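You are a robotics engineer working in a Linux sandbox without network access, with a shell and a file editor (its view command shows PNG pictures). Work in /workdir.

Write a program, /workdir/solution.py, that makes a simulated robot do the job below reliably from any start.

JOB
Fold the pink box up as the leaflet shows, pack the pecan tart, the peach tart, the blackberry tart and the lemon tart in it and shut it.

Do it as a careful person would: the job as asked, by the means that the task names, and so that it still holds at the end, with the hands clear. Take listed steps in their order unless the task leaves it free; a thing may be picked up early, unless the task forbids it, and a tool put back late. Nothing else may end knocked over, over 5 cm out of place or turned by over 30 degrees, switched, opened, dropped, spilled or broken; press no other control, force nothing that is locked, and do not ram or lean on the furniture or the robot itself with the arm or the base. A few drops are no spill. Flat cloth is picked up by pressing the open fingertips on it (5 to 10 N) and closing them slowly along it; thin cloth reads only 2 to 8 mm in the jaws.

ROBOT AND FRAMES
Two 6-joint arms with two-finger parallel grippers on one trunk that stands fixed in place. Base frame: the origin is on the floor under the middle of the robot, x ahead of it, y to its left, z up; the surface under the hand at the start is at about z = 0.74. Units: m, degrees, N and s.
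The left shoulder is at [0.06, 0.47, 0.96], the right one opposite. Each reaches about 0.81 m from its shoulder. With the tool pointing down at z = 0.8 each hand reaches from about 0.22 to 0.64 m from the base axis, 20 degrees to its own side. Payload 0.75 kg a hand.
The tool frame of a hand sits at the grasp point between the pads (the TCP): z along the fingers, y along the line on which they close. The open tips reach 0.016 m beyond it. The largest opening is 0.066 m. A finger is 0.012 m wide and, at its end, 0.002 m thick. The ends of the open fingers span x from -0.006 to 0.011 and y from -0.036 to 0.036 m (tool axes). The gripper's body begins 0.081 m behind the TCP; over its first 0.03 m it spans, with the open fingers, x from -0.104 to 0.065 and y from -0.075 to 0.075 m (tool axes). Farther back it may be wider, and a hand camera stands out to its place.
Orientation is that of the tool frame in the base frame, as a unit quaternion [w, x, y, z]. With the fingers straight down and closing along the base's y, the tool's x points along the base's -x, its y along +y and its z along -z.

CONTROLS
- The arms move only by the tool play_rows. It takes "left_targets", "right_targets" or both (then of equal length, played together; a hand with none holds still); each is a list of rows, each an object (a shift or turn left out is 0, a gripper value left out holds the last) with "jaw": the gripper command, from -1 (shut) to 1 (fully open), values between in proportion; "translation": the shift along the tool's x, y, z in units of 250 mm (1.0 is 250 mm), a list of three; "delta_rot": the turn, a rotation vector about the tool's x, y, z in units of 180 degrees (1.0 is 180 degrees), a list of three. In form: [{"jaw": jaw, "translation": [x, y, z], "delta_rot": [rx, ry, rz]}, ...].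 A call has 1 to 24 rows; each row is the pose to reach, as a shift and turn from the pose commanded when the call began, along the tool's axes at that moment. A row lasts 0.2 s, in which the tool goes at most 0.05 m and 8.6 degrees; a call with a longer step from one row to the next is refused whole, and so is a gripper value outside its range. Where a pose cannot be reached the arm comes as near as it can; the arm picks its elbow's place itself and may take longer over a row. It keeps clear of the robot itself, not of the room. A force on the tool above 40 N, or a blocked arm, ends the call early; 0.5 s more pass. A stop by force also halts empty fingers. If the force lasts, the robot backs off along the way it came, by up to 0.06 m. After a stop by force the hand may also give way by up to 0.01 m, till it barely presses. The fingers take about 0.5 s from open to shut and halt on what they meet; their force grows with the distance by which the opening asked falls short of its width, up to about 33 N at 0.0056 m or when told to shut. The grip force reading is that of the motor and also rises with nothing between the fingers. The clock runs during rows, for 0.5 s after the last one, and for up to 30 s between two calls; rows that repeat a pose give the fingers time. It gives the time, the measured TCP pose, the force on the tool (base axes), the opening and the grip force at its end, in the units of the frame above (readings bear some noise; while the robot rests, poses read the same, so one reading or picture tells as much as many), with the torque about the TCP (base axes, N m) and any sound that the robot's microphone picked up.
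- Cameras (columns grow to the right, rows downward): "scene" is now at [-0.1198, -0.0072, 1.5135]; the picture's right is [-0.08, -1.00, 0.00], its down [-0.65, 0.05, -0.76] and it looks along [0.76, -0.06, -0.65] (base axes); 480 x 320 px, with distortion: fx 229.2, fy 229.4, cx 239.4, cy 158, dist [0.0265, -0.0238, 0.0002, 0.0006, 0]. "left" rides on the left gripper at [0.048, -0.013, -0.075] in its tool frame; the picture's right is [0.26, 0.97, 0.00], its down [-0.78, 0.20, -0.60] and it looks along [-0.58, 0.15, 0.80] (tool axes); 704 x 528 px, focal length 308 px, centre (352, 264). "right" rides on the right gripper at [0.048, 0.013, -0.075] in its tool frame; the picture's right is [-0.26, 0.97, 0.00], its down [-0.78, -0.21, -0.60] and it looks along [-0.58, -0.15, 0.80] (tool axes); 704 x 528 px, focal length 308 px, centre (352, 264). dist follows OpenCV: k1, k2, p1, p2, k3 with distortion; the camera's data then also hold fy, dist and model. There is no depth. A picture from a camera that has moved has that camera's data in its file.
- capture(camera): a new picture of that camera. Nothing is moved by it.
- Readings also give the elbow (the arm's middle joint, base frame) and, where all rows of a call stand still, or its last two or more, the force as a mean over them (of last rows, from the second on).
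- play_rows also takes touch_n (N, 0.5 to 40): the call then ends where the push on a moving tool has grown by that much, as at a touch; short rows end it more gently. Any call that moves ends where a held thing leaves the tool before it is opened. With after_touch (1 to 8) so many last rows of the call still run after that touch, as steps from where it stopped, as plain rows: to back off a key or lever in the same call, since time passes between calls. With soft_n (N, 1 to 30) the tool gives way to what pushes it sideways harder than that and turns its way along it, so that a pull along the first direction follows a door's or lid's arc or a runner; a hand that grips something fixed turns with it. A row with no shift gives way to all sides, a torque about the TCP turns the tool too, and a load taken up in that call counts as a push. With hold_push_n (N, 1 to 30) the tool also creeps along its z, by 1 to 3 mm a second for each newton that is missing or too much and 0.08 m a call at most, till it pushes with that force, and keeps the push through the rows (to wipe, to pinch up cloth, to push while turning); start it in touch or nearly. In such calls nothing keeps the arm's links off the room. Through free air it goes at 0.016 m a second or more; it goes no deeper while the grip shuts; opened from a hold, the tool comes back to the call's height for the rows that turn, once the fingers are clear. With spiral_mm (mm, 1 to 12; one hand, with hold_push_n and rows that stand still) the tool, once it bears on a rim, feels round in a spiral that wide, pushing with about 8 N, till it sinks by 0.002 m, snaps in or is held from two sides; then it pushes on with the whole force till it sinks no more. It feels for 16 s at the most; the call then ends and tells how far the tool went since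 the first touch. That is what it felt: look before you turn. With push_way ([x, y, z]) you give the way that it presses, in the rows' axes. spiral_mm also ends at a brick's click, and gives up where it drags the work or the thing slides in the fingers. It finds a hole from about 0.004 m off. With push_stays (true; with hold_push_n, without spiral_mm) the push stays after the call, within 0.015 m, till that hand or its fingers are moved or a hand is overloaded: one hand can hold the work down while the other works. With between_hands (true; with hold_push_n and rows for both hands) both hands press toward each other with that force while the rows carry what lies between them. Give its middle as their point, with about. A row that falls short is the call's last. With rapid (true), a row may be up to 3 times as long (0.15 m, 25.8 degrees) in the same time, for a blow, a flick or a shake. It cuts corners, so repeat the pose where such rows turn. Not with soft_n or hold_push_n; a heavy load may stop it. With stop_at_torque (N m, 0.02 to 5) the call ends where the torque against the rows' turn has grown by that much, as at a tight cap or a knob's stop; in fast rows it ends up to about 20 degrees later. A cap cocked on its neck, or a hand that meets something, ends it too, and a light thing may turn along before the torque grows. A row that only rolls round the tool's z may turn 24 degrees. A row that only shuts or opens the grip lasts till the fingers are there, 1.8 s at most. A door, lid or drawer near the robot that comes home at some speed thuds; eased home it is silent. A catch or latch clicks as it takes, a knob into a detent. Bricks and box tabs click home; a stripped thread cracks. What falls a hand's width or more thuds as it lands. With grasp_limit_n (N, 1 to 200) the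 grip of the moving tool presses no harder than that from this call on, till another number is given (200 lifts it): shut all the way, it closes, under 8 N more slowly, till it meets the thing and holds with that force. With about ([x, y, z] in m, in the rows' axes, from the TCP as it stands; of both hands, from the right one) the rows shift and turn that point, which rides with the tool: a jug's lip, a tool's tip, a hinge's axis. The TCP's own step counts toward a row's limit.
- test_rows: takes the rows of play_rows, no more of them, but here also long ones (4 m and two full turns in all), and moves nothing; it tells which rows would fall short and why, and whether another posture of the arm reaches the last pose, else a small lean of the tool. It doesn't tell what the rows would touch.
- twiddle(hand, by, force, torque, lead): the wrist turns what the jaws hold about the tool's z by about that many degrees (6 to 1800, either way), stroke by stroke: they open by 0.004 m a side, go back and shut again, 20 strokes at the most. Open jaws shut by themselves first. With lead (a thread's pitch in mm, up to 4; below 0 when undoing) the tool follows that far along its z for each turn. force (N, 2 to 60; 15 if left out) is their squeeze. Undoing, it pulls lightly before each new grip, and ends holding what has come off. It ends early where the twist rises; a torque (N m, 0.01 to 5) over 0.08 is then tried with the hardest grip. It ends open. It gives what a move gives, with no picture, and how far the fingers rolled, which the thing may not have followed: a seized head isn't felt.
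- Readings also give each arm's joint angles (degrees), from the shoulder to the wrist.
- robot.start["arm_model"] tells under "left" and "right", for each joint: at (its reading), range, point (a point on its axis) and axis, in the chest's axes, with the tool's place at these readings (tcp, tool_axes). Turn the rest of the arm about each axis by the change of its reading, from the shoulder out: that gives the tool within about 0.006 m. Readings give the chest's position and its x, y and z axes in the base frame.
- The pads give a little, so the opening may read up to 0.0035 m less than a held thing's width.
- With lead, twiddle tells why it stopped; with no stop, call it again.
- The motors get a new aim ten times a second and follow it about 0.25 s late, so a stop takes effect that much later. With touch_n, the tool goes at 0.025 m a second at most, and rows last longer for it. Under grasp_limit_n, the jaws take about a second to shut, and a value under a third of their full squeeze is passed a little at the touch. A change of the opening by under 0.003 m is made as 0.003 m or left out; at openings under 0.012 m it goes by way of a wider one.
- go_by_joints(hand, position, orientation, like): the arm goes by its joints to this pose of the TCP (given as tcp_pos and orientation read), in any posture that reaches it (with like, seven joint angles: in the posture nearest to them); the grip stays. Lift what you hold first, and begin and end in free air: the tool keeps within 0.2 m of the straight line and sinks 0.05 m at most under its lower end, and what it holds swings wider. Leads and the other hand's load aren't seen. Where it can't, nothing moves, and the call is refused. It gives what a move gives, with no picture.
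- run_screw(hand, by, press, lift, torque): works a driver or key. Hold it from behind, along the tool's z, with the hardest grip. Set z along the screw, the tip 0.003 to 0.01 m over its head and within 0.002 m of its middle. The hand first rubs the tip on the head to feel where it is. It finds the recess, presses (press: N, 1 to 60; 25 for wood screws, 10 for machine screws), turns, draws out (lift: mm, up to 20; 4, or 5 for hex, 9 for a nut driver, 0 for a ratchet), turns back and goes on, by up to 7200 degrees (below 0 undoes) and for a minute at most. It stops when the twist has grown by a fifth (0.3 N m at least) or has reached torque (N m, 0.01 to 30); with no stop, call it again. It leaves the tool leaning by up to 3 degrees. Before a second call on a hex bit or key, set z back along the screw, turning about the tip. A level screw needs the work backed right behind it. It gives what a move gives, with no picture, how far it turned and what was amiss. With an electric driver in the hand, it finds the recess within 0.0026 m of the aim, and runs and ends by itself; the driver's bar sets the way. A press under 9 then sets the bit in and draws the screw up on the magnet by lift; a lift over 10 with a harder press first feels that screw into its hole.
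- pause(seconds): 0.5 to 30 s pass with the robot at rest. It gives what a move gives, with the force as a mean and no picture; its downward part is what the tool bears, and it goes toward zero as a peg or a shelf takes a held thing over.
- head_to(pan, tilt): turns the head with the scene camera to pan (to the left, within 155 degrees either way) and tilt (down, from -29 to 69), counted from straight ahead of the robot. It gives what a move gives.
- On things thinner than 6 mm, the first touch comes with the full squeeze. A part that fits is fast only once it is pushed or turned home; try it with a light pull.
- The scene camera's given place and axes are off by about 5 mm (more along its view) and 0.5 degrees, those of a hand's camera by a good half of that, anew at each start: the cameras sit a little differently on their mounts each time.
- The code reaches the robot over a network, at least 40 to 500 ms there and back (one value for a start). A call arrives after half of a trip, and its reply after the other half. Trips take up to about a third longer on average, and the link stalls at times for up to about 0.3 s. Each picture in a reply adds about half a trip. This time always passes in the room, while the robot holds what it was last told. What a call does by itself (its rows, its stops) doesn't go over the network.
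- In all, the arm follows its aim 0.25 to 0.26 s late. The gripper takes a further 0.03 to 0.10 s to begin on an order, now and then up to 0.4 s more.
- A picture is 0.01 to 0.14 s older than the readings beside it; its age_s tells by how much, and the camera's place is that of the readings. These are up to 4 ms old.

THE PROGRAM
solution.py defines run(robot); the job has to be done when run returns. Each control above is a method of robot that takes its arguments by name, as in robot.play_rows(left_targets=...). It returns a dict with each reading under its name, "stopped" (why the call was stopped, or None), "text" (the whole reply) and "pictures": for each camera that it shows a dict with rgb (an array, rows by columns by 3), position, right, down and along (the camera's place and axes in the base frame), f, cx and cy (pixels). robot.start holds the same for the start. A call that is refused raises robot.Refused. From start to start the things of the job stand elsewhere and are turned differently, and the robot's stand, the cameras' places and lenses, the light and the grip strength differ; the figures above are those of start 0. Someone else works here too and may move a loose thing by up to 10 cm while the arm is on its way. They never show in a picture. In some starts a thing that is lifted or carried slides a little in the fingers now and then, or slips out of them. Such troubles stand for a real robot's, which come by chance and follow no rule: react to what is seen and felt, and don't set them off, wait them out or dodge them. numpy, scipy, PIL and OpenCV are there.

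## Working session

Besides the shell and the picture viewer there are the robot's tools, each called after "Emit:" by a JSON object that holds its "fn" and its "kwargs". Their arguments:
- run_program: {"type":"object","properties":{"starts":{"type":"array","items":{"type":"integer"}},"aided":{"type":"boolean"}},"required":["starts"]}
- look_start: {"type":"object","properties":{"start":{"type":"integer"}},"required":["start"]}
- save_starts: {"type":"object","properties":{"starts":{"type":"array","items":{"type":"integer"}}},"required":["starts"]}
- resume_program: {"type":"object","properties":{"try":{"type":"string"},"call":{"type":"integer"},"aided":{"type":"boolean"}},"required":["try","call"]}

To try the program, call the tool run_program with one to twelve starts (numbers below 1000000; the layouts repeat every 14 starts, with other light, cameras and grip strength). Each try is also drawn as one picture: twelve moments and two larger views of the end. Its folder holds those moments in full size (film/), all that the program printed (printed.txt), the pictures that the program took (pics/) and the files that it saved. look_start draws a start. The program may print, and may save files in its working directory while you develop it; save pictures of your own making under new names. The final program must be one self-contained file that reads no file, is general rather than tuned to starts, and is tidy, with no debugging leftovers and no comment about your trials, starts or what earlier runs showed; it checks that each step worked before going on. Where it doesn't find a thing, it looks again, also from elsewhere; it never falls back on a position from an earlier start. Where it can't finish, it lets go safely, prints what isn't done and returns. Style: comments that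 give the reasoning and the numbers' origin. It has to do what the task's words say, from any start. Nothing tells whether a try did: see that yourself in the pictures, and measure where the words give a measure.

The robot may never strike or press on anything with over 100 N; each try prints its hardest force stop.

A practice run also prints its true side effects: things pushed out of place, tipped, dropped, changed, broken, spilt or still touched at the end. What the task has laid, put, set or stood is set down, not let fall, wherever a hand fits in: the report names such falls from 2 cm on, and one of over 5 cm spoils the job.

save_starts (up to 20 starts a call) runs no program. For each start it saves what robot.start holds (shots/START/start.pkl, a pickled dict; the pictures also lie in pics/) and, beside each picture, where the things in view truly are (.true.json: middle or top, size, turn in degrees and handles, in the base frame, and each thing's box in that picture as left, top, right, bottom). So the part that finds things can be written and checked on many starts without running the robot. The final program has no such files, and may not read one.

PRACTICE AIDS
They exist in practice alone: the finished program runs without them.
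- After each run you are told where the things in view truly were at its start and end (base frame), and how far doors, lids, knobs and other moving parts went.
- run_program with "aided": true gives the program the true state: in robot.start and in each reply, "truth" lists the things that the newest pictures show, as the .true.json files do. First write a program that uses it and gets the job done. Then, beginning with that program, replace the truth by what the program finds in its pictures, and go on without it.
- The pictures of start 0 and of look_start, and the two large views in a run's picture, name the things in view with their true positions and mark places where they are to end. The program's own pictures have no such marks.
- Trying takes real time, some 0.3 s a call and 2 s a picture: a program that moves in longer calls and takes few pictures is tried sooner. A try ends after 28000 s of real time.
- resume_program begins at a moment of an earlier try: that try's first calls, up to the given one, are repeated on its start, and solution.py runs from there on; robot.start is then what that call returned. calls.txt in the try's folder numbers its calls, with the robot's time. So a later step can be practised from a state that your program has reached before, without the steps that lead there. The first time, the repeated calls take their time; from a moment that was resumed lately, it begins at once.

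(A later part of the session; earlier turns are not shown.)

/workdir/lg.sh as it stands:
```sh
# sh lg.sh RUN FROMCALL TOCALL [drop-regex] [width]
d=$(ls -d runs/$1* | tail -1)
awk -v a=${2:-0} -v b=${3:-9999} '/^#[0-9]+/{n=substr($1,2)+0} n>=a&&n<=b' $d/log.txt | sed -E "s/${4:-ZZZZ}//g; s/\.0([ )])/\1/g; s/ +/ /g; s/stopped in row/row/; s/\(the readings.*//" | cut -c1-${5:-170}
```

```bash
cd /workdir && sed -n 420,760p p6_steps.py; cat dev2.py dbgv.py
```

```text
            self.note("down %s" % (row,), worker)
        # The tabs now stand on the floor. Rocking the shut hand forward lifts them by 3 mm, so
        # that they slide to their slots, and rocking it back presses them in.
        rig.clicks = 0
        rig.move(worker, Way(width=0), *[Way()] * 4, grasp_limit_n=200)
        self.note("squeezed", worker)
        for swing in (5, 8, 11):
            for lean, push in ((swing, 0), (-swing, 8)):
                rocked = way(twist, -71, 15 + 0.2 * lean, lean, 12, -push * Z)
                rig.move(worker, Way(rocked.p, rocked.R, 0, rocked.push), Way(), Way(), turn_step=3)
                self.note("rock %d" % lean, worker)
            if rig.clicks:
                break
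        upright = way(twist, -72, 15, 0, 12, -8 * Z)
        rig.move(worker, Way(upright.p, upright.R, 0, upright.push), turn_step=3)
        self.note("upright", worker)
        if not rig.clicks:
            raise Trouble("the inner wall's tabs did not click")
        self.expect({"front wall": 90, "wall top": 82, "inner wall": 98, "side+": 90, "side-": 90,
                     "front ear+": 90, "front ear-": 90})
        self.let_go(holder)

    def tip_back(self, arm, most):
        """Creases the back wall by rocking the whole box over it, while the lid stays on the table."""
        rig, box = self.rig, self.box
        pivot, back = box.point(0, 0.0815, CARD / 2), box.axes @ Y
        turns = [turn(box.axes @ X, -angle) for angle in np.linspace(0, most, 9)]
        options = []
        for name, flip, lean, offset in product(SIDES, (0, 180), range(-40, 41, 5), (-0.02, 0, 0.02)):
            p, R = self.grip_poses(box, name, offset, turn(Z, flip) @ turn(Y, lean), 90)
            poses = [(pivot + T @ (p - pivot), T @ R) for T in turns]
            # The hand starts out leaning to the front, with its smaller camera toward the lid.
            if R[:, 0] @ back > 0:
                cost = 0.3 * abs(np.degrees(np.arcsin(R[:, 2] @ back)) - 35) + 100 * abs(offset)
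                options.append((cost, arm, [backed(poses[0], 0.06), *poses], poses))
        poses = rig.choose(options)
        rig.park(rig.other(arm))
        self.grip(arm, poses[0])
        rig.move(arm, *[Way(*pose, push=-4 * Z) for pose in poses[1:]], *[Way()] * 10, turn_step=3)
        self.note("tipped", arm)
        rig.move(arm, *[Way(*pose) for pose in poses[::-1]], turn_step=3)
        self.let_go(arm)
        # The lid's weight takes the back wall some 8 degrees below its set.
        self.expect({"back wall": set_angle(most) - 8})
        self.eyes.look(arm, ["back wall", "lid"])

    # -- packing

    def quarter(self, centre):
        """Which quarter of the box a tart fills properly; None if it is elsewhere."""
        local = ((centre - self.box.point(0, 0.002, 0)) @ self.box.axes)[:2]
        # Nearer to the middle it would crowd the others, and farther out a wing would cut into it.
        return tuple(np.sign(local)) if 0.024 < abs(local).min() and abs(local).max() < 0.04 else None

    def tart_options(self, arm, centre, leans, width, things):
        """Ways to hold a tart at centre, 13 mm over its foot, with the fingers clear of the things."""
        options = []
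        for heading, lean in product(range(0, 360, 15), leans):
            R = turn(Z, heading) @ hand_axes(-Z, Y) @ turn(Y, lean)
            p = centre - 0.0055 * Z + 0.005 * R[:, 2]
            q, room = arm.ik(p, R), hand_room(things, p, R, width) / MM
            if q is not None and room > 1:
                options.append((2 * max(9 - room, 0) + 0.3 * abs(q[5]), arm, [(p + 0.07 * Z, R), (p, R)], (p, R, lean)))
        return options

    def plan_tart(self, arm, centre):
        """How to take a tart, and how to set it into a free quarter of the box."""
        rig, eyes = self.rig, self.eyes
        things = eyes.things()
        things = things[(np.linalg.norm(things - centre, axis=1) > 0.028)]
        others = [other for _, other in eyes.tarts if other is not centre]
        slots = [self.box.point(sx * spread, 0.002 + sy * spread, CRUST - TABLE - 0.001)
                 for sx, sy, spread in product((-1, 1), (-1, 1), (0.030, 0.033))
                 if (sx, sy) not in map(self.quarter, others)]
        slots = [slot for slot in slots if all(np.linalg.norm(slot - other) > 0.055 for other in others)]
        width = RELEASE if abs((centre - self.box.point(0, 0, 0)) @ self.box.axes).max() < 0.08 else OPENING
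        takes = [(cost + 0.25 * abs(way[2]), *rest, way)
                 for cost, *rest, way in self.tart_options(arm, centre, range(-35, 36, 5), width, things)]
        for side in (takes, [t for t in takes if t[3][2] > 0], [t for t in takes if t[3][2] < 0]):
            with suppress(Trouble):
                take = rig.choose(side)
                # The tart can swivel between the pads, so the hand may lean a little otherwise at the end.
                puts = [(cost + 0.3 * abs(way[2] - take[2]), *rest, way) for slot in slots for cost, *rest, way
                        in self.tart_options(arm, slot, take[2] + np.arange(-15, 16, 5), RELEASE, things)]
                return take[:2], rig.choose(puts)[:2], width
        raise Trouble("no way to get a tart into the box")

    def move_tart(self, arm, centre):
        rig, eyes = self.rig, self.eyes
        (p, R), put, width = self.plan_tart(arm, centre)
        rig.travel(arm, p + 0.07 * Z, R, width)
        # Someone may move it until the last moment, so look again twice on the way down.
        for lift in (0.07, 0.026):
            rig.move(arm, Way(p + lift * Z), Way())
            seen = [new for _, new in eyes.spot_tarts(arm, centre, 0.07) if np.linalg.norm(new - centre) < 0.008]
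            if not seen:
                rig.move(arm, Way(p + 0.07 * Z))
                return
            p, centre = p + seen[0] - centre, seen[0]
        rig.settle(arm)
        rig.move(arm, Way(p), Way(), step=0.012)
        # 4 N holds a tart's weight ten times over, and dents come at 7 N.
        rig.move(arm, Way(width=0), *[Way()] * 5, grasp_limit_n=4)
        self.note("took", arm)
        eyes.tarts = [tart for tart in eyes.tarts if tart[1] is not centre]
        lead = R.T @ (rig.where(arm)[0] - p)
        with suppress(Stopped):
            if rig.gap(arm) > 0.034:
                # The tart keeps its place between the pads, wherever the hand came to rest.
                p, R = put[0] + put[1] @ (lead * [1, 0, 1]), put[1]
                rig.move(arm, Way(arm.pose()[0] + 0.06 * Z), step=0.012, carrying=True)
                rig.travel(arm, p + 0.06 * Z, R, height=0.068, carrying=True)
                self.note("over", arm)
                if rig.gap(arm) > 0.034:
                    rig.move(arm, Way(p + 0.026 * Z), Way(), step=0.012, carrying=True)
                    rig.settle(arm, carrying=True)
                    rig.move(arm, Way(p), Way(), step=0.006, carrying=True)
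                    self.note("put", arm)
        # The cup tapers, so the jaws open past its rim before they rise.
        rig.move(arm, Way(width=RELEASE), *[Way()] * 3, Way(arm.pose()[0] + 0.06 * Z), step=0.012)

    def pack(self):
        """Sets the tarts into the box in the order asked, each in a quarter of its own."""
        eyes, arm, tray = self.eyes, self.right, self.eyes.tray[0]
        self.rig.park(self.left)
        # A tart that was moved or has slipped is looked for on the sheet, on its way, and round about.
        between = (tray + self.box.point(0, 0, 0)) / 2
        places = [tray, between] + [spot + 0.12 * way for spot in (between, tray) for way in (X, -X)] + [tray - 0.13 * Y]
        for _ in range(14):
            eyes.look(arm)
            eyes.spot_tarts(arm, self.box.point(0, 0, 0), 0.06)
            if len({self.quarter(centre) for _, centre in eyes.tarts} - {None}) == len(TARTS):
                return
            for place in places:
                if len(eyes.tarts) < len(TARTS):
                    eyes.search_tarts(arm, place)
            loose = [tart for tart in eyes.tarts if self.quarter(tart[1]) is None]
            if not loose:
                raise Trouble("a tart is nowhere to be seen")
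            self.move_tart(arm, min(loose, key=lambda tart: TARTS.index(tart[0]))[1])
        raise Trouble("the tarts don't stay where they are set")

    # -- shutting

    def on_lid(self, R, wall, lid):
        """Where the shut fingers bear on the lid's outside, 50 mm from its end, at these angles."""
        back = self.box.axes @ Y
        F, t = self.box.folded({"back wall": wall, "lid": lid}).frames()["lid"]
        end = t + F @ vec(0, PANELS["lid"][1][:, 1].max(), -CARD / 2)
        # While the lid lies flatter than the fingers' upper side, its end rests on that side.
        slope = max(wall + lid, 67)
        return against(end - 0.052 * (cos(slope) * back + sin(slope) * Z), sin(slope) * back - cos(slope) * Z, R)

    def shut(self):
        """The left hand pushes the lid over, while the right one backs the box and then tucks the flap in.

        Nothing latches the lid. It is held by the flap, which springs out against the inner wall.
        """
        rig, pusher, tucker = self.rig, self.left, self.right
        rig.park(tucker)
        self.eyes.look(pusher, ["back wall", "lid"])
        box, back = self.box, self.box.axes @ Y

        def before_box(twist, y, z, lean):
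            R = leaning(-back, lean, 0) @ twist
            return against(box.point(0, y, z), -back, R) + TIP_HALF * abs(R[2, 0]) * Z, R

        # As a stop the hand leans out of the flap's way; to tuck, its fingers' far side stands upright.
        rows = (-0.083, 0.042, 50), (-0.115, 0.06, 50), (-0.115, 0.058, 25), (-0.09, 0.058, 25), (-0.07, 0.058, 25)
        twist = self.plan([tucker], lambda t: [before_box(t, *row) for row in rows])[1]
        stop, aside, ready, touch, tucked = (before_box(twist, *row) for row in rows)
        # The back wall has the longer lever, so it comes up first, as the wings need to pass the ears.
        angles = [(wall, max(wall - 30, 0) / 8) for wall in np.linspace(min(box.angle["back wall"], 30) - 6, 90, 8)]
        angles += [(90, lid) for lid in (20, 30, 40, 50, 60, 70, 79, 90)]
        options = []
        for lean, roll in product((42, 38, 34), (90, 270)):
            R = leaning(back, lean, roll)
            poses = [(self.on_lid(R, *pair), R) for pair in angles]
            if R[2, 0] > 0:                    # the smaller camera faces the lid
                options.append((42 - lean, pusher, poses, poses))
        *swing, ajar, home = rig.choose(options, things=np.zeros((0, 3)))

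        rig.travel(pusher, swing[0][0] + 0.07 * back + 0.03 * Z, swing[0][1], 0)
        self.approach(tucker, aside, 0)
        rig.move(tucker, Way(stop[0] - 0.004 * back), Way())
        rig.settle(tucker)
        rig.move(tucker, Way(*stop), Way())
        rig.move(pusher, Way(swing[0][0] + 0.02 * back), *[Way(*pose) for pose in swing], Way(), step=0.008)
        self.note("swung", pusher)
        rig.move(tucker, Way(*aside), Way(*ready), Way())
        rig.move(tucker, Way(*touch), Way(*tucked, push=2 * back), Way(), Way(), step=0.004)
        self.note("tucked", tucker)
        rig.move(pusher, Way(*ajar), Way(), step=0.006)
        self.note("ajar", pusher)
        rig.move(tucker, Way(push=0 * Z), Way(*ready), Way(*backed(ready, 0.05)))
        rig.move(pusher, Way(*home, push=-2 * Z), Way(push=-back - 7 * Z), *[Way()] * 5, step=0.006)
        self.note("home", pusher)
        rig.move(pusher, Way(push=0 * Z), Way(home[0] + 0.08 * Z))
        self.expect({"back wall": 89, "lid": 92, "flap": 88, "back ear+": 90, "back ear-": 90})
        rig.park(tucker)
        self.eyes.look(pusher, ["lid", "back wall"])
        # A wing or a flap that had stayed outside would hold the lid 15 degrees open or more.
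        if self.box.angle["back wall"] < 83 or self.box.angle["back wall"] + self.box.angle["lid"] < 175:
            raise Trouble("the lid doesn't stay shut")

    # -- the steps of the job; each goes by what was last measured, so it can be taken again

    def get_bearings(self):
        for arm in self.rig.arms:
            self.rig.anchor(arm)
        self.eyes.find_things()
        self.eyes.calibrate()

    def raise_sides(self):
        arms = [self.left]
        if min(self.box.angle[name] for name in SIDES) < RAISED:
            self.drag(self.left, *ONE_HAND)
        for name in SIDES:
            self.prise(arms, name)
        for name in SIDES:
            if self.box.angle[name] < 81:
                self.stand_up(arms, name, 86)

    def loosen_front(self):
        """Creases the wall top a little, so that a finger can get under the inner wall's edge later."""
        self.carry(*ONE_HAND, within=0.04)
        for offset in (0, 0.015, -0.015, 0, 0.015, -0.015):
            arm, twist = self.straddle([self.left], "wall top", offset, 31)
            if self.box.edge("wall top")[1] > 0.004:
                return
            self.pinch(arm, twist, "wall top", offset)
        raise Trouble("the inner wall doesn't come off the table")

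    def turn_in_front_ears(self):
        self.carry(*TWO_HANDS)
        for sign in "-+":
            if self.box.angle["front ear" + sign] < 78:
                self.rig.park(self.right)
                self.hold_side(self.left, "side" + sign)
                self.turn_in_ear(self.right, "front ear" + sign, 86)
                self.let_go(self.left)

    def lock_front(self):
        self.turn_in_front_ears()
        self.roll_front(self.right, self.left)

    def turn_in_back_ears(self):
        for sign in "+-":
            if self.box.angle["back ear" + sign] < 80:
                self.turn_in_ear(self.left, "back ear" + sign, 88)
        self.let_go(self.right)
        # The tabs click with the wall top 10 degrees short of level.
        self.rig.park(self.left)
        self.eyes.look(self.right)
        self.press(self.right, self.box.point(0, -0.076, WALL + CARD), 12)
        self.expect({"wall top": 87, "inner wall": 93})
        self.note("pressed")

    def raise_back(self):
        self.carry(*TWO_HANDS)
        self.tip_back(self.left, 88)

    def fold_lid_flaps(self):
        arms = [self.left]
        if self.box.angle["back wall"] > 4:
            self.press(self.left, self.box.point(0, 0.2, CARD), 6)
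            self.expect({"back wall": 0, "lid": 0})
            self.eyes.look(self.left, ["back wall", "lid"])
        for name in WINGS:
            self.prise(arms, name)
        for _ in range(3):
            # A wing finds its way past the side wall only from 85 degrees on. The flap is
            # left well short of square, so that it will press on the inner wall.
            for name in WINGS:
                if self.box.angle[name] < 87:
                    self.stand_up(arms, name, 92)
            self.prise(arms, "flap")
            if self.box.angle["flap"] < 58:
                self.stand_up(arms, "flap", 65)
            self.eyes.look(self.left, WINGS)
            if min(self.box.angle[name] for name in WINGS) >= 87:
                return
        raise Trouble("the wings don't stay up")

    def prop_lid(self):
        """Leaves the lid standing off the table, so that a finger can get behind it."""
        if self.box.angle["back wall"] < 18:
            self.carry(*TWO_HANDS)
            self.tip_back(self.left, 70)
        self.rig.park(self.left)
        self.eyes.tarts = []
        self.eyes.search_tarts(self.right, self.eyes.tray[0])
        self.carry(*PACKING)

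    def recover(self):
        """Frees both hands, and measures the box afresh."""
        self.withdraw()
        if self.eyes.slack[self.left] is FINE_SLACK:
            self.eyes.follow(self.left, [name for name in CREASES if self.box.middle(name)[2] > TABLE + CARD])

    def withdraw(self):
        for arm in self.rig.arms:
            with suppress(Trouble):
                if arm.pose()[0][2] < TABLE + 0.12:
                    self.let_go(arm)
        for arm in self.rig.arms:
            with suppress(Trouble):
                self.rig.park(arm)

    def steps(self):
        return [("find the things", self.get_bearings),
                ("raise the sides", self.raise_sides),
                ("crease the front", self.loosen_front),
                ("turn in the front ears", self.turn_in_front_ears),
                ("lock the front wall", self.lock_front),
                ("turn in the back ears", self.turn_in_back_ears),
                ("raise the back wall", self.raise_back),
                ("fold the lid's wings and flap", self.fold_lid_flaps),
                ("set the box ready for packing", self.prop_lid),
                ("pack the tarts", self.pack),
                ("shut the lid", self.shut)]

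    def note(self, *words):
        pass

_F=open("log.txt","a")
def log(*a): _F.write(" ".join(str(x) for x in a)+"\n"); _F.flush()
JL=False
class Spy:
    def __init__(s,robot): s._r=robot; s.start=robot.start; s.Refused=robot.Refused; s.n=0; s.tb=truth_box(robot.start.get('truth')); s.T={}; s.live=None; s.take(robot.start)
    def take(s,r):
        s.live=r.get('truth'); s.tb=truth_box(s.live,s.tb)
        for t in s.live or []: s.T[t['name']]=t
        if r.get('stopped'): log('   STOP',s.n,r['stopped'][:260])
        if 'text' in r:
            for l in r['text'].split('\n'):
                if l and not l.startswith(('left','right','time','chest','head')) and any(w in l for w in('sound','click','thud','hear')): log('   TEXT',s.n,l[:150])
    def __getattr__(s,k):
        f=getattr(s._r,k)
        def g(**kw):
            s.n+=1; r=f(**kw); s.take(r); return r
        return g
class DEyes(Eyes):
    count=0
    def note(s,*a): log(*a)
    def overview(s):
        v=Eyes.overview(s); Image.fromarray(v.rgb).save('c%03d_over.png'%s.rig.robot.n); pickle.dump(v.__dict__,open('o%03d.pkl'%s.rig.robot.n,'wb')); return v
    def snap(s,arm):
        v=Eyes.snap(s,arm); s.count+=1; spy=s.rig.robot
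        pickle.dump(dict(rgb=v.rgb,hand=arm.name,t=v.t,R=v.R,focal=v.focal,centre=v.centre,slack=v.slack,exp=s.box.__dict__,truth=spy.tb and spy.tb.__dict__,T=spy.live),open('v%03d.pkl'%s.count,'wb')); return v
    def glance(s,arm,creases=(),**k):
        r=Eyes.glance(s,arm,creases,**k); spy=s.rig.robot
        draw(s.views[-1],s.box,'v%03d_%s.png'%(s.count,arm.name))
        log('LOOK%d'%s.count,'' if r else 'FAILED',show(s.box.folded({k:0 for k in CREASES if k not in creases})),'sup %d/%d'%support(s.views,s.box),'sd',' '.join('%.1f'%v for k,v in s.doubt.items() if k in creases),'| true',show(spy.tb.folded({k:0 for k in CREASES if k not in creases})) if spy.tb else '')
        return r
    def spot_tarts(s,arm,middle,reach):
        DBG.clear(); r=Eyes.spot_tarts(s,arm,middle,reach); T={k:np.array(t['centre']) for k,t in s.rig.robot.T.items() if k.endswith(' tart')}; o=[]
        for (kind,c),g in zip(r,DBG):
            n=min(T,key=lambda n:np.linalg.norm(T[n]-c)) if T else None
            o.append('%s%s %s %s'%(kind[:4],'' if not T or n.startswith(kind) else '!'+n,((c-(T[n] if T else 0))[:2]*1000).round(1),g[:10]))
        log('TARTS%d'%s.count,'; '.join(o),'next',DBG[-1]); return r
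class DJob(Job):
    def __init__(s,robot):
        s.rig=Rig(Spy(robot)); s.eyes=DEyes(s.rig); s.left,s.right=s.rig.arms
    def note(s,tag,arm=None):
        spy=s.rig.robot; o=''
        if arm:
            p,R=s.rig.where(arm); o='%s e%s F%s w%.1f'%(arm.name[0].upper(),np.round(s.box.axes.T@(p-arm.pose()[0])*1000,1),np.round(s.rig.reply[arm.name+'_ft_force']).astype(int),s.rig.gap(arm)*1000)
        if arm and JL: o+=' dq%s way%s'%(np.degrees(s.rig.read_joints(arm)+arm.zero-arm.q).round(2),arm.way.round().astype(int))
        live=[t['name'] for t in spy.live or []]; tb=spy.tb
        if tb is not None:
            tb=tb.folded({k:0 for k,v in TN.items() if 'pink box '+v not in live}); pb=spy.T.get('pink box',{})
            o+=' '+show(tb)+(' TILT%s z%s'%(pb.get('tilt'),pb['centre'][2]) if pb.get('tilt') else '')
        log('#%d'%spy.n,tag,o)
    def scene(s,tag):
        r=s.rig.robot.capture(camera='scene'); Image.fromarray(r['pictures']['scene']['rgb']).save('c%03d_%s.png'%(s.rig.robot.n,tag))
    def shot(s,arm,tag):
        r=s.rig.robot.capture(camera=arm.name); Image.fromarray(r['pictures'][arm.name]['rgb']).save('c%03d_%s_%s.png'%(s.rig.robot.n,tag,arm.name))
    def ck(s,tag):
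        st=dict(n=s.rig.robot.n,count=s.eyes.count,arms=[a.__dict__ for a in s.rig.arms],box=s.box.__dict__,mount=[s.eyes.mount[a] for a in s.rig.arms],slack=[s.eyes.slack[a] for a in s.rig.arms],tb=s.rig.robot.tb and s.rig.robot.tb.__dict__,T=s.rig.robot.T,start=s.start0,extra=getattr(s,'extra',{}),tarts=s.eyes.tarts,leaflet=s.eyes.leaflet,tray=s.eyes.tray)
        pickle.dump(st,open('ck_%s.pkl'%tag,'wb')); log('CK',tag,'call',s.rig.robot.n,'t',s.rig.reply['time'])
def mkbox(d):
    b=Box(0,0,0); b.__dict__.update(d); return b
def begin(robot,ck=None):
    if robot.start['time']<1:
        j=DJob(robot); j.start0={k:v for k,v in robot.start.items()}; return j,False
    st=pickle.load(open('/workdir/runs/'+ck,'rb'))
    class R0: start=st['start']; Refused=robot.Refused
    j=DJob(R0); j.start0=st['start']; spy=j.rig.robot; spy._r=robot; spy.n=st['n']; spy.T=st['T']; spy.tb=st['tb'] and mkbox(st['tb']); j.eyes.count=st['count']; j.extra=st['extra']
    if 'left_tcp_pos' in robot.start: j.rig.reply=robot.start
    for a,d,m,sl in zip(j.rig.arms,st['arms'],st['mount'],st['slack']): a.adrift=False; a.__dict__.update(d); j.eyes.mount[a]=m; j.eyes.slack[a]=FINE_SLACK
    j.eyes.box=mkbox(st['box']); j.eyes.tarts=st.get('tarts',[]); j.eyes.leaflet=st.get('leaflet'); j.eyes.tray=st.get('tray'); return j,True
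def run(robot):
    import traceback
    try: main(robot)
    except Exception: log(traceback.format_exc()[-900:])

def work(j,first=0,last=99,tries=3):
    import traceback,time
    for k,(what,step) in enumerate(j.steps()):
        if not first<=k<=last: continue
        for attempt in range(tries):
            try:
                if attempt: j.recover()
                step(); break
            except (Trouble,j.rig.robot.Refused) as e:
                tb=traceback.extract_tb(e.__traceback__)
                log('TROUBLE #%d'%j.rig.robot.n,what,':',str(e)[:200],'@',' '.join(f.name for f in tb[1:])); j.scene('trouble'); j.note('state')
        else:
            log('GAVE UP',what); j.withdraw(); return
        j.note('DONE '+what); j.ck('%d'%k)
    if last>=10: j.withdraw(); j.scene('end'); j.note('END')
import pickle, json
from PIL import Image
np.set_printoptions(suppress=True,precision=4,linewidth=160)
TN={'side-':'left side','side+':'right side','front ear-':'left front ear','front ear+':'right front ear','back ear-':'left back ear','back ear+':'right back ear','front wall':'front wall','wall top':'wall top','inner wall':'inner wall','back wall':'back wall','lid':'lid','wing-':'left lid wing','wing+':'right lid wing','flap':'lid flap'}
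SHORT={'side-':'S-','side+':'S+','front ear-':'FE-','front ear+':'FE+','back ear-':'BE-','back ear+':'BE+','front wall':'FW','wall top':'WT','inner wall':'IW','back wall':'BW','lid':'LID','wing-':'W-','wing+':'W+','flap':'FL'}
def truth_box(T,old=None):
    T={t['name']:t for t in T or []}; b=old.copy() if old else None
    if 'pink box' in T:
        t=T['pink box']; n=Box(t['centre'][0],t['centre'][1],t['yaw']); b=n if b is None else n.folded(b.angle)
    if b is None: return None
    for k,v in TN.items():
        if 'pink box '+v in T: b.angle[k]=T['pink box '+v]['now']
    return b
def show(b): return '(%.1f %.1f %.1f) '%(b.x*1000,b.y*1000,b.yaw)+' '.join('%s=%.0f'%(SHORT[k],v) for k,v in b.angle.items() if abs(v)>0.9)
def draw(view,box,path=None,scale=1):
    o=Outline(view,box).search(2); im=cv2.resize(np.ascontiguousarray(view.rgb),None,fx=scale,fy=scale)
    for p,c,w in zip(o.pixels,o.clarity,o.weight): cv2.circle(im,(int((p[0]+.5)*scale),int((p[1]+.5)*scale)),1 if scale==1 else 2,((0,255,0) if w==1 else (0,255,255)) if c>0.5 else (0,0,255),-1)
    if path: Image.fromarray(im).save(path)
    return im
def mkbox(d):
    b=Box(0,0,0); b.__dict__.update(d); return b
```

```bash
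cd /workdir && cat p5_eyes.py
```

```text
# How far a hand's camera may be from where it is reckoned (m, rad), before and after calibration.
ROUGH_SLACK = np.repeat([0.008, 0.05], 3)
FINE_SLACK = np.repeat([0.001, 0.004], 3)


class Eyes:
    """Takes pictures, calibrates the arms by them and keeps track of the box."""

    def __init__(self, rig):
        self.rig = rig
        self.box = None
        self.tarts = []                        # (kind, middle of its crust)
        self.leaflet = self.tray = None        # each a point on the table and axes
        rig.things, rig.room = self.things, self.leaflet_room
        self.blank, self.nominal, self.slack = {}, {}, {}
        for arm in rig.arms:
            view = View(rig.reply["pictures"][arm.name], arm.name)
            p, R = rig.read_tcp(arm)
            self.blank[arm] = view
            self.nominal[arm] = R.T @ (view.t - p) - TIP, R.T @ view.R
            self.slack[arm] = ROUGH_SLACK
        self.mount = dict(self.nominal)

    def things(self, box=True):
        """Points on the tarts, and on those parts of the box that stand up."""
        points = [centre + 0.027 * CIRCLE[::2] for _, centre in self.tarts] + [np.zeros((0, 3))]
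        if box and self.box:
            Rs, ts = panel_frames(self.box)
            edges = (np.einsum("nij,nj->ni", Rs[EDGE_PANEL], EDGE_PLACE) + ts[EDGE_PANEL])[::2]
            R, t = self.box.frames()["lid"]
            points += [edges, t + np.array(list(product((-0.036, 0, 0.036), (0.17, 0.21, 0.25), [0]))) @ R.T]
        points = np.vstack(points)
        return points[points[:, 2] > TABLE + 0.012]

    def leaflet_room(self, points):
        """How far the points are from the leaflet: an A3 sheet that leans back by 25 degrees."""
        foot, axes = self.leaflet
        x, y, z = ((points - foot) @ axes).T
        return np.max([z * sin(25) - x * cos(25), abs(y) - LEAFLET_HALF - 0.02, z - 0.28], axis=0).min()

    def tray_room(self, points):
        """How far the points are, seen from above, from the baking sheet and from the tarts."""
        middle, axes = self.tray
        return min([(abs((points - middle) @ axes)[:, :2].max(1) - 0.095).min()]
                   + [np.linalg.norm((points - centre)[:, :2], axis=1).min() - 0.03 for _, centre in self.tarts
                      if np.linalg.norm(centre - self.box.point(0, 0, 0)) > 0.075])

    def camera(self, arm, p, R):
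        """The place and axes of a hand's camera when the fingertips have this pose."""
        place, axes = self.mount[arm]
        return p + R @ place, R @ axes

    def snap(self, arm):
        picture = self.rig.robot.capture(camera=arm.name)["pictures"][arm.name]
        view = View(picture, arm.name).placed(*self.camera(arm, *self.rig.where(arm)))
        view.arm, view.slack, view.joints = arm, self.slack[arm], self.rig.read_joints(arm)
        return self.masked(view, self.rig.other(arm))

    @staticmethod
    def masked(view, arm):
        """The view without the part that this arm's hand covers."""
        p, R = arm.pose()
        view.clear = view.clear.copy()
        for points in (finger_points(arm.width + 0.006), HAND_BODY):
            pixels, depth = view.project(p + points @ R.T)
            if (depth > 0.03).sum() > 2:
                cv2.fillConvexPoly(view.clear, cv2.convexHull(pixels[depth > 0.03].astype("i4")), 0)
        return view

    def viewpoints(self, arm, target, distance, height):
        """Reachable hand poses that put the target in the part of the picture clear of the fingers."""
        place, axes = self.mount[arm]
        ray = unit(axes @ vec(0, -0.33, 1))
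        other = self.rig.other(arm)
        busy, things = other.outline(other.q), self.things()
        poses = []
        for lean, headings in ((0, [0]), (20, range(0, 360, 45)), (38, range(0, 360, 45))):
            for heading in headings:
                sight = turn(Z, heading) @ vec(sin(lean), 0, -cos(lean))
                for roll in range(0, 360, 45):
                    R = turn(sight, roll) @ hand_axes(sight, Y) @ hand_axes(ray, Y).T
                    p = target - distance * sight - R @ place
                    low = (p + np.vstack([HAND_BODY, 0.035 * Y, -0.035 * Y]) @ R.T)[:, 2].min()
                    if (low > TABLE + height and hand_room(things, p, R, OPENING) > 0.02
                            and self.rig.margin(arm, [(p, R)], busy, things) > 8):
                        poses.append((p, R))
        return poses

    def aim(self, arm, target, doubt, distance=0.2, height=0.08, avoid=()):
        """Goes to the viewpoint that tells the most, at little travel and unlike those to avoid."""
        def worth(pose):
            q = arm.ik(*pose)
            view = self.masked(self.blank[arm].placed(*self.camera(arm, *pose)), self.rig.other(arm))
            view.slack = FINE_SLACK
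            novelty = min([np.linalg.norm(q - old) for old in avoid] + [1.5])
            return promise(view, self.box, doubt) - 0.5 * np.linalg.norm(q - arm.q) + 3 * novelty

        poses = self.viewpoints(arm, target, distance, height) or self.viewpoints(arm, target, 0.3, height)
        if not poses:
            raise Trouble("no place to look from")
        self.rig.travel(arm, *max(poses, key=worth), OPENING, height)

    def survey(self, arm):
        """Pictures of the flat blank from four unlike postures, each with its camera fitted to it."""
        self.rig.park(self.rig.other(arm))
        spots = sorted((self.box.point(0, y, 0) for y in (-0.08, 0, 0.1, 0.2)),
                       key=lambda spot: np.linalg.norm(spot - arm.shoulder))
        views = []
        for rank in (1, 0, 2 if arm is self.rig.left else 1, 0):
            self.aim(arm, spots[rank], POSE_DOUBT, avoid=[view.joints + arm.zero for view in views])
            view = self.snap(arm)
            view.slack = ROUGH_SLACK
            _, (view,), _ = refine([view], self.box, {}, (30, 30, 20, 12, 8, 5, 3, 2))
            if borne_out([view], self.box, None, 60):
                views.append(view)
        if len(views) < 3:
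            raise Trouble("the box is not where it was seen")
        return views

    def calibrate(self):
        """Solves for the joints' zero errors, the cameras' mounts and the blank's place."""
        arms, box = self.rig.arms, self.box
        views = {arm: self.survey(arm) for arm in arms}
        outlines = [Outline(view, box).search(2) for arm in arms for view in views[arm]]
        corners = {arm: np.median([tip_corners(view, arm.name) for view in views[arm]], axis=0) for arm in arms}
        # Zero errors are under a degree at the arm and some degrees at the wrist; then the mount.
        per_arm = np.r_[np.radians([0.7, 0.7, 0.7, 3, 3, 3]), [0.003] * 3, [0.005] * 3]
        spread = np.r_[per_arm, per_arm, 0.03, 0.03, 8]
        zeros = {}

        def misfits(x):
            errors, v = [x], x * spread
            for arm, part in zip(arms, v[:24].reshape(2, 12)):
                place, axes = self.nominal[arm]
                zeros[arm], self.mount[arm] = part[:6], (place + part[6:9], rot(part[9:]) @ axes)
                tips = views[arm][0].placed(*self.mount[arm]).project(TIP_CORNERS - TIP)[0]
                errors.append(((tips - corners[arm]) / 0.4).ravel())
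            self.box = changed(box, dict(zip(POSE_DOUBT, v[24:])))
            frames = panel_frames(self.box)
            for o in outlines:
                t, R = self.camera(o.view.arm, *o.view.arm.fk(o.view.joints + zeros[o.view.arm]))
                errors.append(o.misfit(frames, np.r_[t - o.view.t, rotvec(R @ o.view.R.T)]) * o.clarity / 4)
            return errors

        errors = misfits(least_squares(lambda x: np.concatenate(misfits(x)), np.zeros(len(spread)), loss="soft_l1").x)
        self.note("calibration", [round(4 * e.std(), 1) for e in errors[3:]], "prior", abs(errors[0]).max().round(1))
        # Edges fit to about a pixel, unless the blank was moved between two of the pictures.
        if max(4 * e.std() for e in errors[3:]) > 3:
            raise Trouble("the pictures of the box don't agree")
        for arm in arms:
            arm.q, arm.zero = arm.q + zeros[arm] - arm.zero, zeros[arm]
            self.slack[arm] = FINE_SLACK

    def note(self, *words):
        pass

    def overview(self):
        """The scene camera's picture, with both arms out of its way."""
        for arm in self.rig.arms:
            self.rig.park(arm)
        return View(self.rig.robot.capture(camera="scene")["pictures"]["scene"])

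    def find_things(self):
        view = self.overview()
        box, box_score = find_box(view, Box(0, 0, 0), np.arange(-180, 180, 5))
        *self.leaflet, leaflet_score = find_leaflet(view, box)
        *self.tray, tray_score = find_tray(view)
        self.note("scores", box_score, leaflet_score, tray_score, self.leaflet[0], self.tray[0])
        # What is really there stands out from its surroundings by more than their scatter.
        if min(box_score, leaflet_score, tray_score) < 0.8:
            raise Trouble("the box, the leaflet or the baking sheet is not to be seen")
        self.box = box
        spots = rectangle(-0.043, 0.043, -0.043, 0.043, 0) + (CRUST - TABLE) * Z
        self.tarts = [(None, self.tray[0] + self.tray[1] @ spot) for spot in spots]

    def locate(self, turned=40):
        """Finds the box again, to about a centimetre, when the hands' cameras have lost it."""
        self.box, _ = find_box(self.overview(), self.box, self.box.yaw + np.arange(-turned, turned + 1, 5))

    def glance(self, arm, creases=()):
        """Measures the box's place and the named creases from where the hand is; tells whether it could."""
        view = self.snap(arm)
        for _ in range(2):
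            box, self.views, self.doubt = measure([view], self.box, creases)
            if not borne_out(self.views, box, None, 25):
                return False
            unsure = [name for name in creases if not borne_out(self.views, box, carried_by(name), 8)]
            self.box = box.folded({name: self.box.angle[name] for name in unsure})
            if not unsure:
                return True
        return False

    def look(self, arm, creases=(), distances=(0.2, 0.2, 0.28, 0.28)):
        """The same from a viewpoint chosen for it, and from others if that one won't do."""
        target = np.mean([self.box.middle(name) for name in ("floor", *creases, *creases)], axis=0)
        tried = []
        for distance in distances:
            self.aim(arm, target, {**POSE_DOUBT, **dict.fromkeys(creases, 10.0)}, distance, avoid=tried)
            if self.glance(arm, creases):
                return
            tried.append(arm.q)
        raise Trouble("the box is not as it should be")

    def follow(self, arm, creases=()):
        """Measures the box after a move that may have left it far from where it was expected."""
        if not self.glance(arm, creases):
            try:
                self.look(arm, creases, distances=(0.22,))
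            except Trouble:
                self.locate()
                self.look(arm, creases)

    def spot_tarts(self, arm, middle, reach):
        """Notes the tarts that the hand's camera shows round middle, and forgets those that are gone."""
        view = self.snap(arm)
        middle = vec(*middle[:2], CRUST)
        found = find_tarts(view, self.box, middle, reach)

        def replaced(centre):
            in_sight = view.shows(*view.project(centre + 0.03 * CIRCLE)).mean() > 0.8
            return (in_sight and abs(centre - middle).max() < reach
                    or any(np.linalg.norm(centre - new) < 0.045 for _, new in found))

        self.tarts = [tart for tart in self.tarts if not replaced(tart[1])] + found
        return found

    def search_tarts(self, arm, middle, distance=0.26):
        """The same from the nearest viewpoint over middle."""
        poses = self.viewpoints(arm, vec(*middle[:2], CRUST), distance, 0.06)
        if poses:
            pose = min(poses, key=lambda pose: np.linalg.norm(arm.ik(*pose) - arm.q) + 4 * pose[1][2, 2])
            self.rig.travel(arm, *pose, OPENING)
            self.spot_tarts(arm, middle, 0.14)
```

```bash
cd /workdir && sh lg.sh 068_start8 20 140 'sup [0-9/]+' 150 | head -90
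```

```text
#23 DONE find the things (445 49 1) 
CK 0 call 23 t 49.1
LOOK9 (444.2 50.4 0.6) sd | true (445 49 1) 
LOOK10 (430.7 179.8 0.7) sd | true (431 179 0) 
LOOK11 (430.6 179.8 0.5) sd | true (431 179 0) 
LOOK12 (428.5 201.4 0.4) sd | true (428 201 0) 
LOOK13 (428 201.5 0.3) sd 1.2 | true (428 201 0) 
#40 pinch L e[-0.3 0.2 -0.9] F[-12 6 22] w60.5 (427 201 0) S-=3
#41 t10 L e[-0.1 0.1 -1. ] F[-14 5 24] w60.1 (427 201 0) S-=14
#42 t20 L e[ 0.2 0.1 -1.1] F[-15 6 26] w59.3 (428 200 0) S-=25
#43 t31 L e[-0.4 -0. -0.6] F[-15 5 28] w57.7 (429 200 0) S-=38
#44 t42 L e[ 0.4 -0.1 -0.2] F[-16 5 32] w56.2 (429 200 -1) S-=51
LOOK14 (431.1 199.4 -0.6) S-=24 sd 1.2 | true (431 200 -1) S-=24
#51 pinch L e[ 1.1 1. -0.9] F[-8 2 22] w58.5 (431 199 -1) S-=25
#52 t10 L e[ 0.2 0.8 -0.8] F[-13 5 24] w56.9 (431 199 -1) S-=37
#53 t20 L e[ 0.8 1.1 -0.9] F[-14 5 27] w54.6 (432 199 -1) S-=50
#54 t31 L e[ 0.8 0.7 -0.9] F[-17 7 29] w51.1 (433 199 -1) S-=64
#55 t42 L e[ 0.9 0.8 -0.5] F[-16 6 31] w47.6 (433 198 -1) S-=78
LOOK15 (443.1 198.1 -0.6) S-=41 sd 0.9 | true (443 198 -1) S-=41
LOOK16 (442.1 199.2 -0.7) S+=-1 sd 1.1 | true (443 198 -1) 
#64 pinch L e[-3.9 1.7 -1.2] F[11 -2 13] w55 (435 199 -1) S+=2 S-=41
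#65 t10 L e[-4.5 2. -1.2] F[12 -3 13] w53.8 (429 198 0) S+=12 S-=41
#66 t20 L e[-12.8 1. -4.9] F[-1 3 15] w27.7 (427 196 1) S-=41
#67 t31 L e[-10.2 0.7 -6.8] F[ 4 -3 11] w0 (428 196 1) S-=41
LOOK17 (425.8 195.9 0.6) sd 1.9 | true (425 195 1) 
#74 pinch L e[-4.6 0.8 -1.1] F[13 -5 11] w59.3 (420 195 2) S+=2 S-=41
#75 t10 L e[-5. 1.6 -1.4] F[12 -3 11] w58.1 (414 195 2) S+=12 S-=41
#76 t20 L e[-13.2 1.6 -4.8] F[ 1 1 15] w32.8 (409 194 2) S-=41
#77 t31 L e[-11.5 1. -7.2] F[ 5 -2 9] w0.8 (410 194 3) S-=41
LOOK18 (407.2 193.7 2.2) sd 1.9 | true (407 194 2) 
#86 pinch L e[-4. 1.5 -1.1] F[12 -4 9] w55.4 (400 194 3) S+=2 S-=41
#87 t10 L e[-3.9 2.3 -1.3] F[10 -3 11] w54.2 (395 193 3) S+=12 S-=41
#88 t20 L e[-11.8 2.5 -4.6] F[ 1 0 15] w30 (391 193 4) S+=4 S-=41
#89 t31 L e[-10.5 2.7 -7.4] F[4 0 8] w0 (393 192 5) S+=4 S-=41
LOOK19 (391.2 191.9 4.7) S+=4 sd 1.9 | true (391 191 5) S+=4
#96 pinch L e[-3.4 0.5 -1.3] F[11 -3 12] w60.8 (388 190 6) S+=6 S-=40
#97 t10 L e[-4.9 1.4 -1. ] F[11 -2 12] w59.7 (382 189 6) S+=18 S-=40
#98 t20 L e[-4.2 2.2 -1. ] F[11 -3 12] w56.6 (375 189 7) S+=28 S-=40
#99 t31 L e[-2.5 3. -0.6] F[ 9 -2 14] w52.6 (370 188 7) S+=38 S-=40
#100 t42 L e[1.1 2.8 0.2] F[ 8 -2 27] w50.3 (369 188 7) S+=48 S-=40
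LOOK20 (366.4 188.6 7.2) S+=21 sd 1.4 | true (366 188 7) S+=23
LOOK21 (367 188.1 7.1) S+=21 sd 1.6 | true (366 188 7) S+=23
#110 pinch L e[-3.6 0.4 -0.8] F[ 5 0 11] w57.7 (363 188 7) S+=23 S-=40
#111 t10 L e[-4. 1.6 -1.1] F[10 -4 12] w54.2 (358 187 8) S+=35 S-=40
#112 t20 L e[-2.3 2.4 -0.9] F[ 9 -2 14] w50.3 (353 186 9) S+=47 S-=40
#113 t31 L e[-2. 2.8 -0.8] F[ 8 -2 14] w44.5 (345 185 9) S+=52 S-=40
#114 t42 L e[0.8 3. 0.7] F[ 5 3 27] w44.1 (345 185 9) S+=63 S-=40
LOOK22 (348.9 185.8 8.2) S+=32 sd 1.1 | true (349 186 8) S+=33
#122 pinch L e[-11.1 -0.5 -1.4] F[ 4 0 14] w44.9 (345 185 9) S+=52 S-=40
#123 t10 L e[-9.3 0.3 -2. ] F[ 6 -1 13] w30 (341 185 9) S+=79 S-=40
#124 t20 L e[-4.7 0.2 -2.1] F[ 7 -4 13] w17.9 (341 185 9) S+=104 S-=40
LOOK23 (338.2 184.8 9.5) S+=52 sd 0.7 | true (338 184 10) S+=53
TROUBLE #128 raise the sides : no way to reach the work @ raise_sides stand_up straddle plan choose
#129 state (338 184 10) S+=53 S-=40
LOOK24 FAILED (337.5 184.6 9.4) S+=50 S-=41 BE+=3 sd 8.6 10 10 10 2 10 | true (338 184 10) S+=53 S-=40
LOOK25 (337.8 186.2 9.6) S+=52 S-=40 sd 0.4 1.7 0.4 1.2 0.4 1.7 | true (338 184 10) S+=53 S-=40
LOOK26 (338.3 185.1 9.6) sd | true (338 184 10) 
LOOK27 (420.9 199.5 9.3) sd | true (420 198 9) 
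LOOK28 (420.3 198.4 9.2) S-=40 sd 1 | true (420 198 9) S-=40
```

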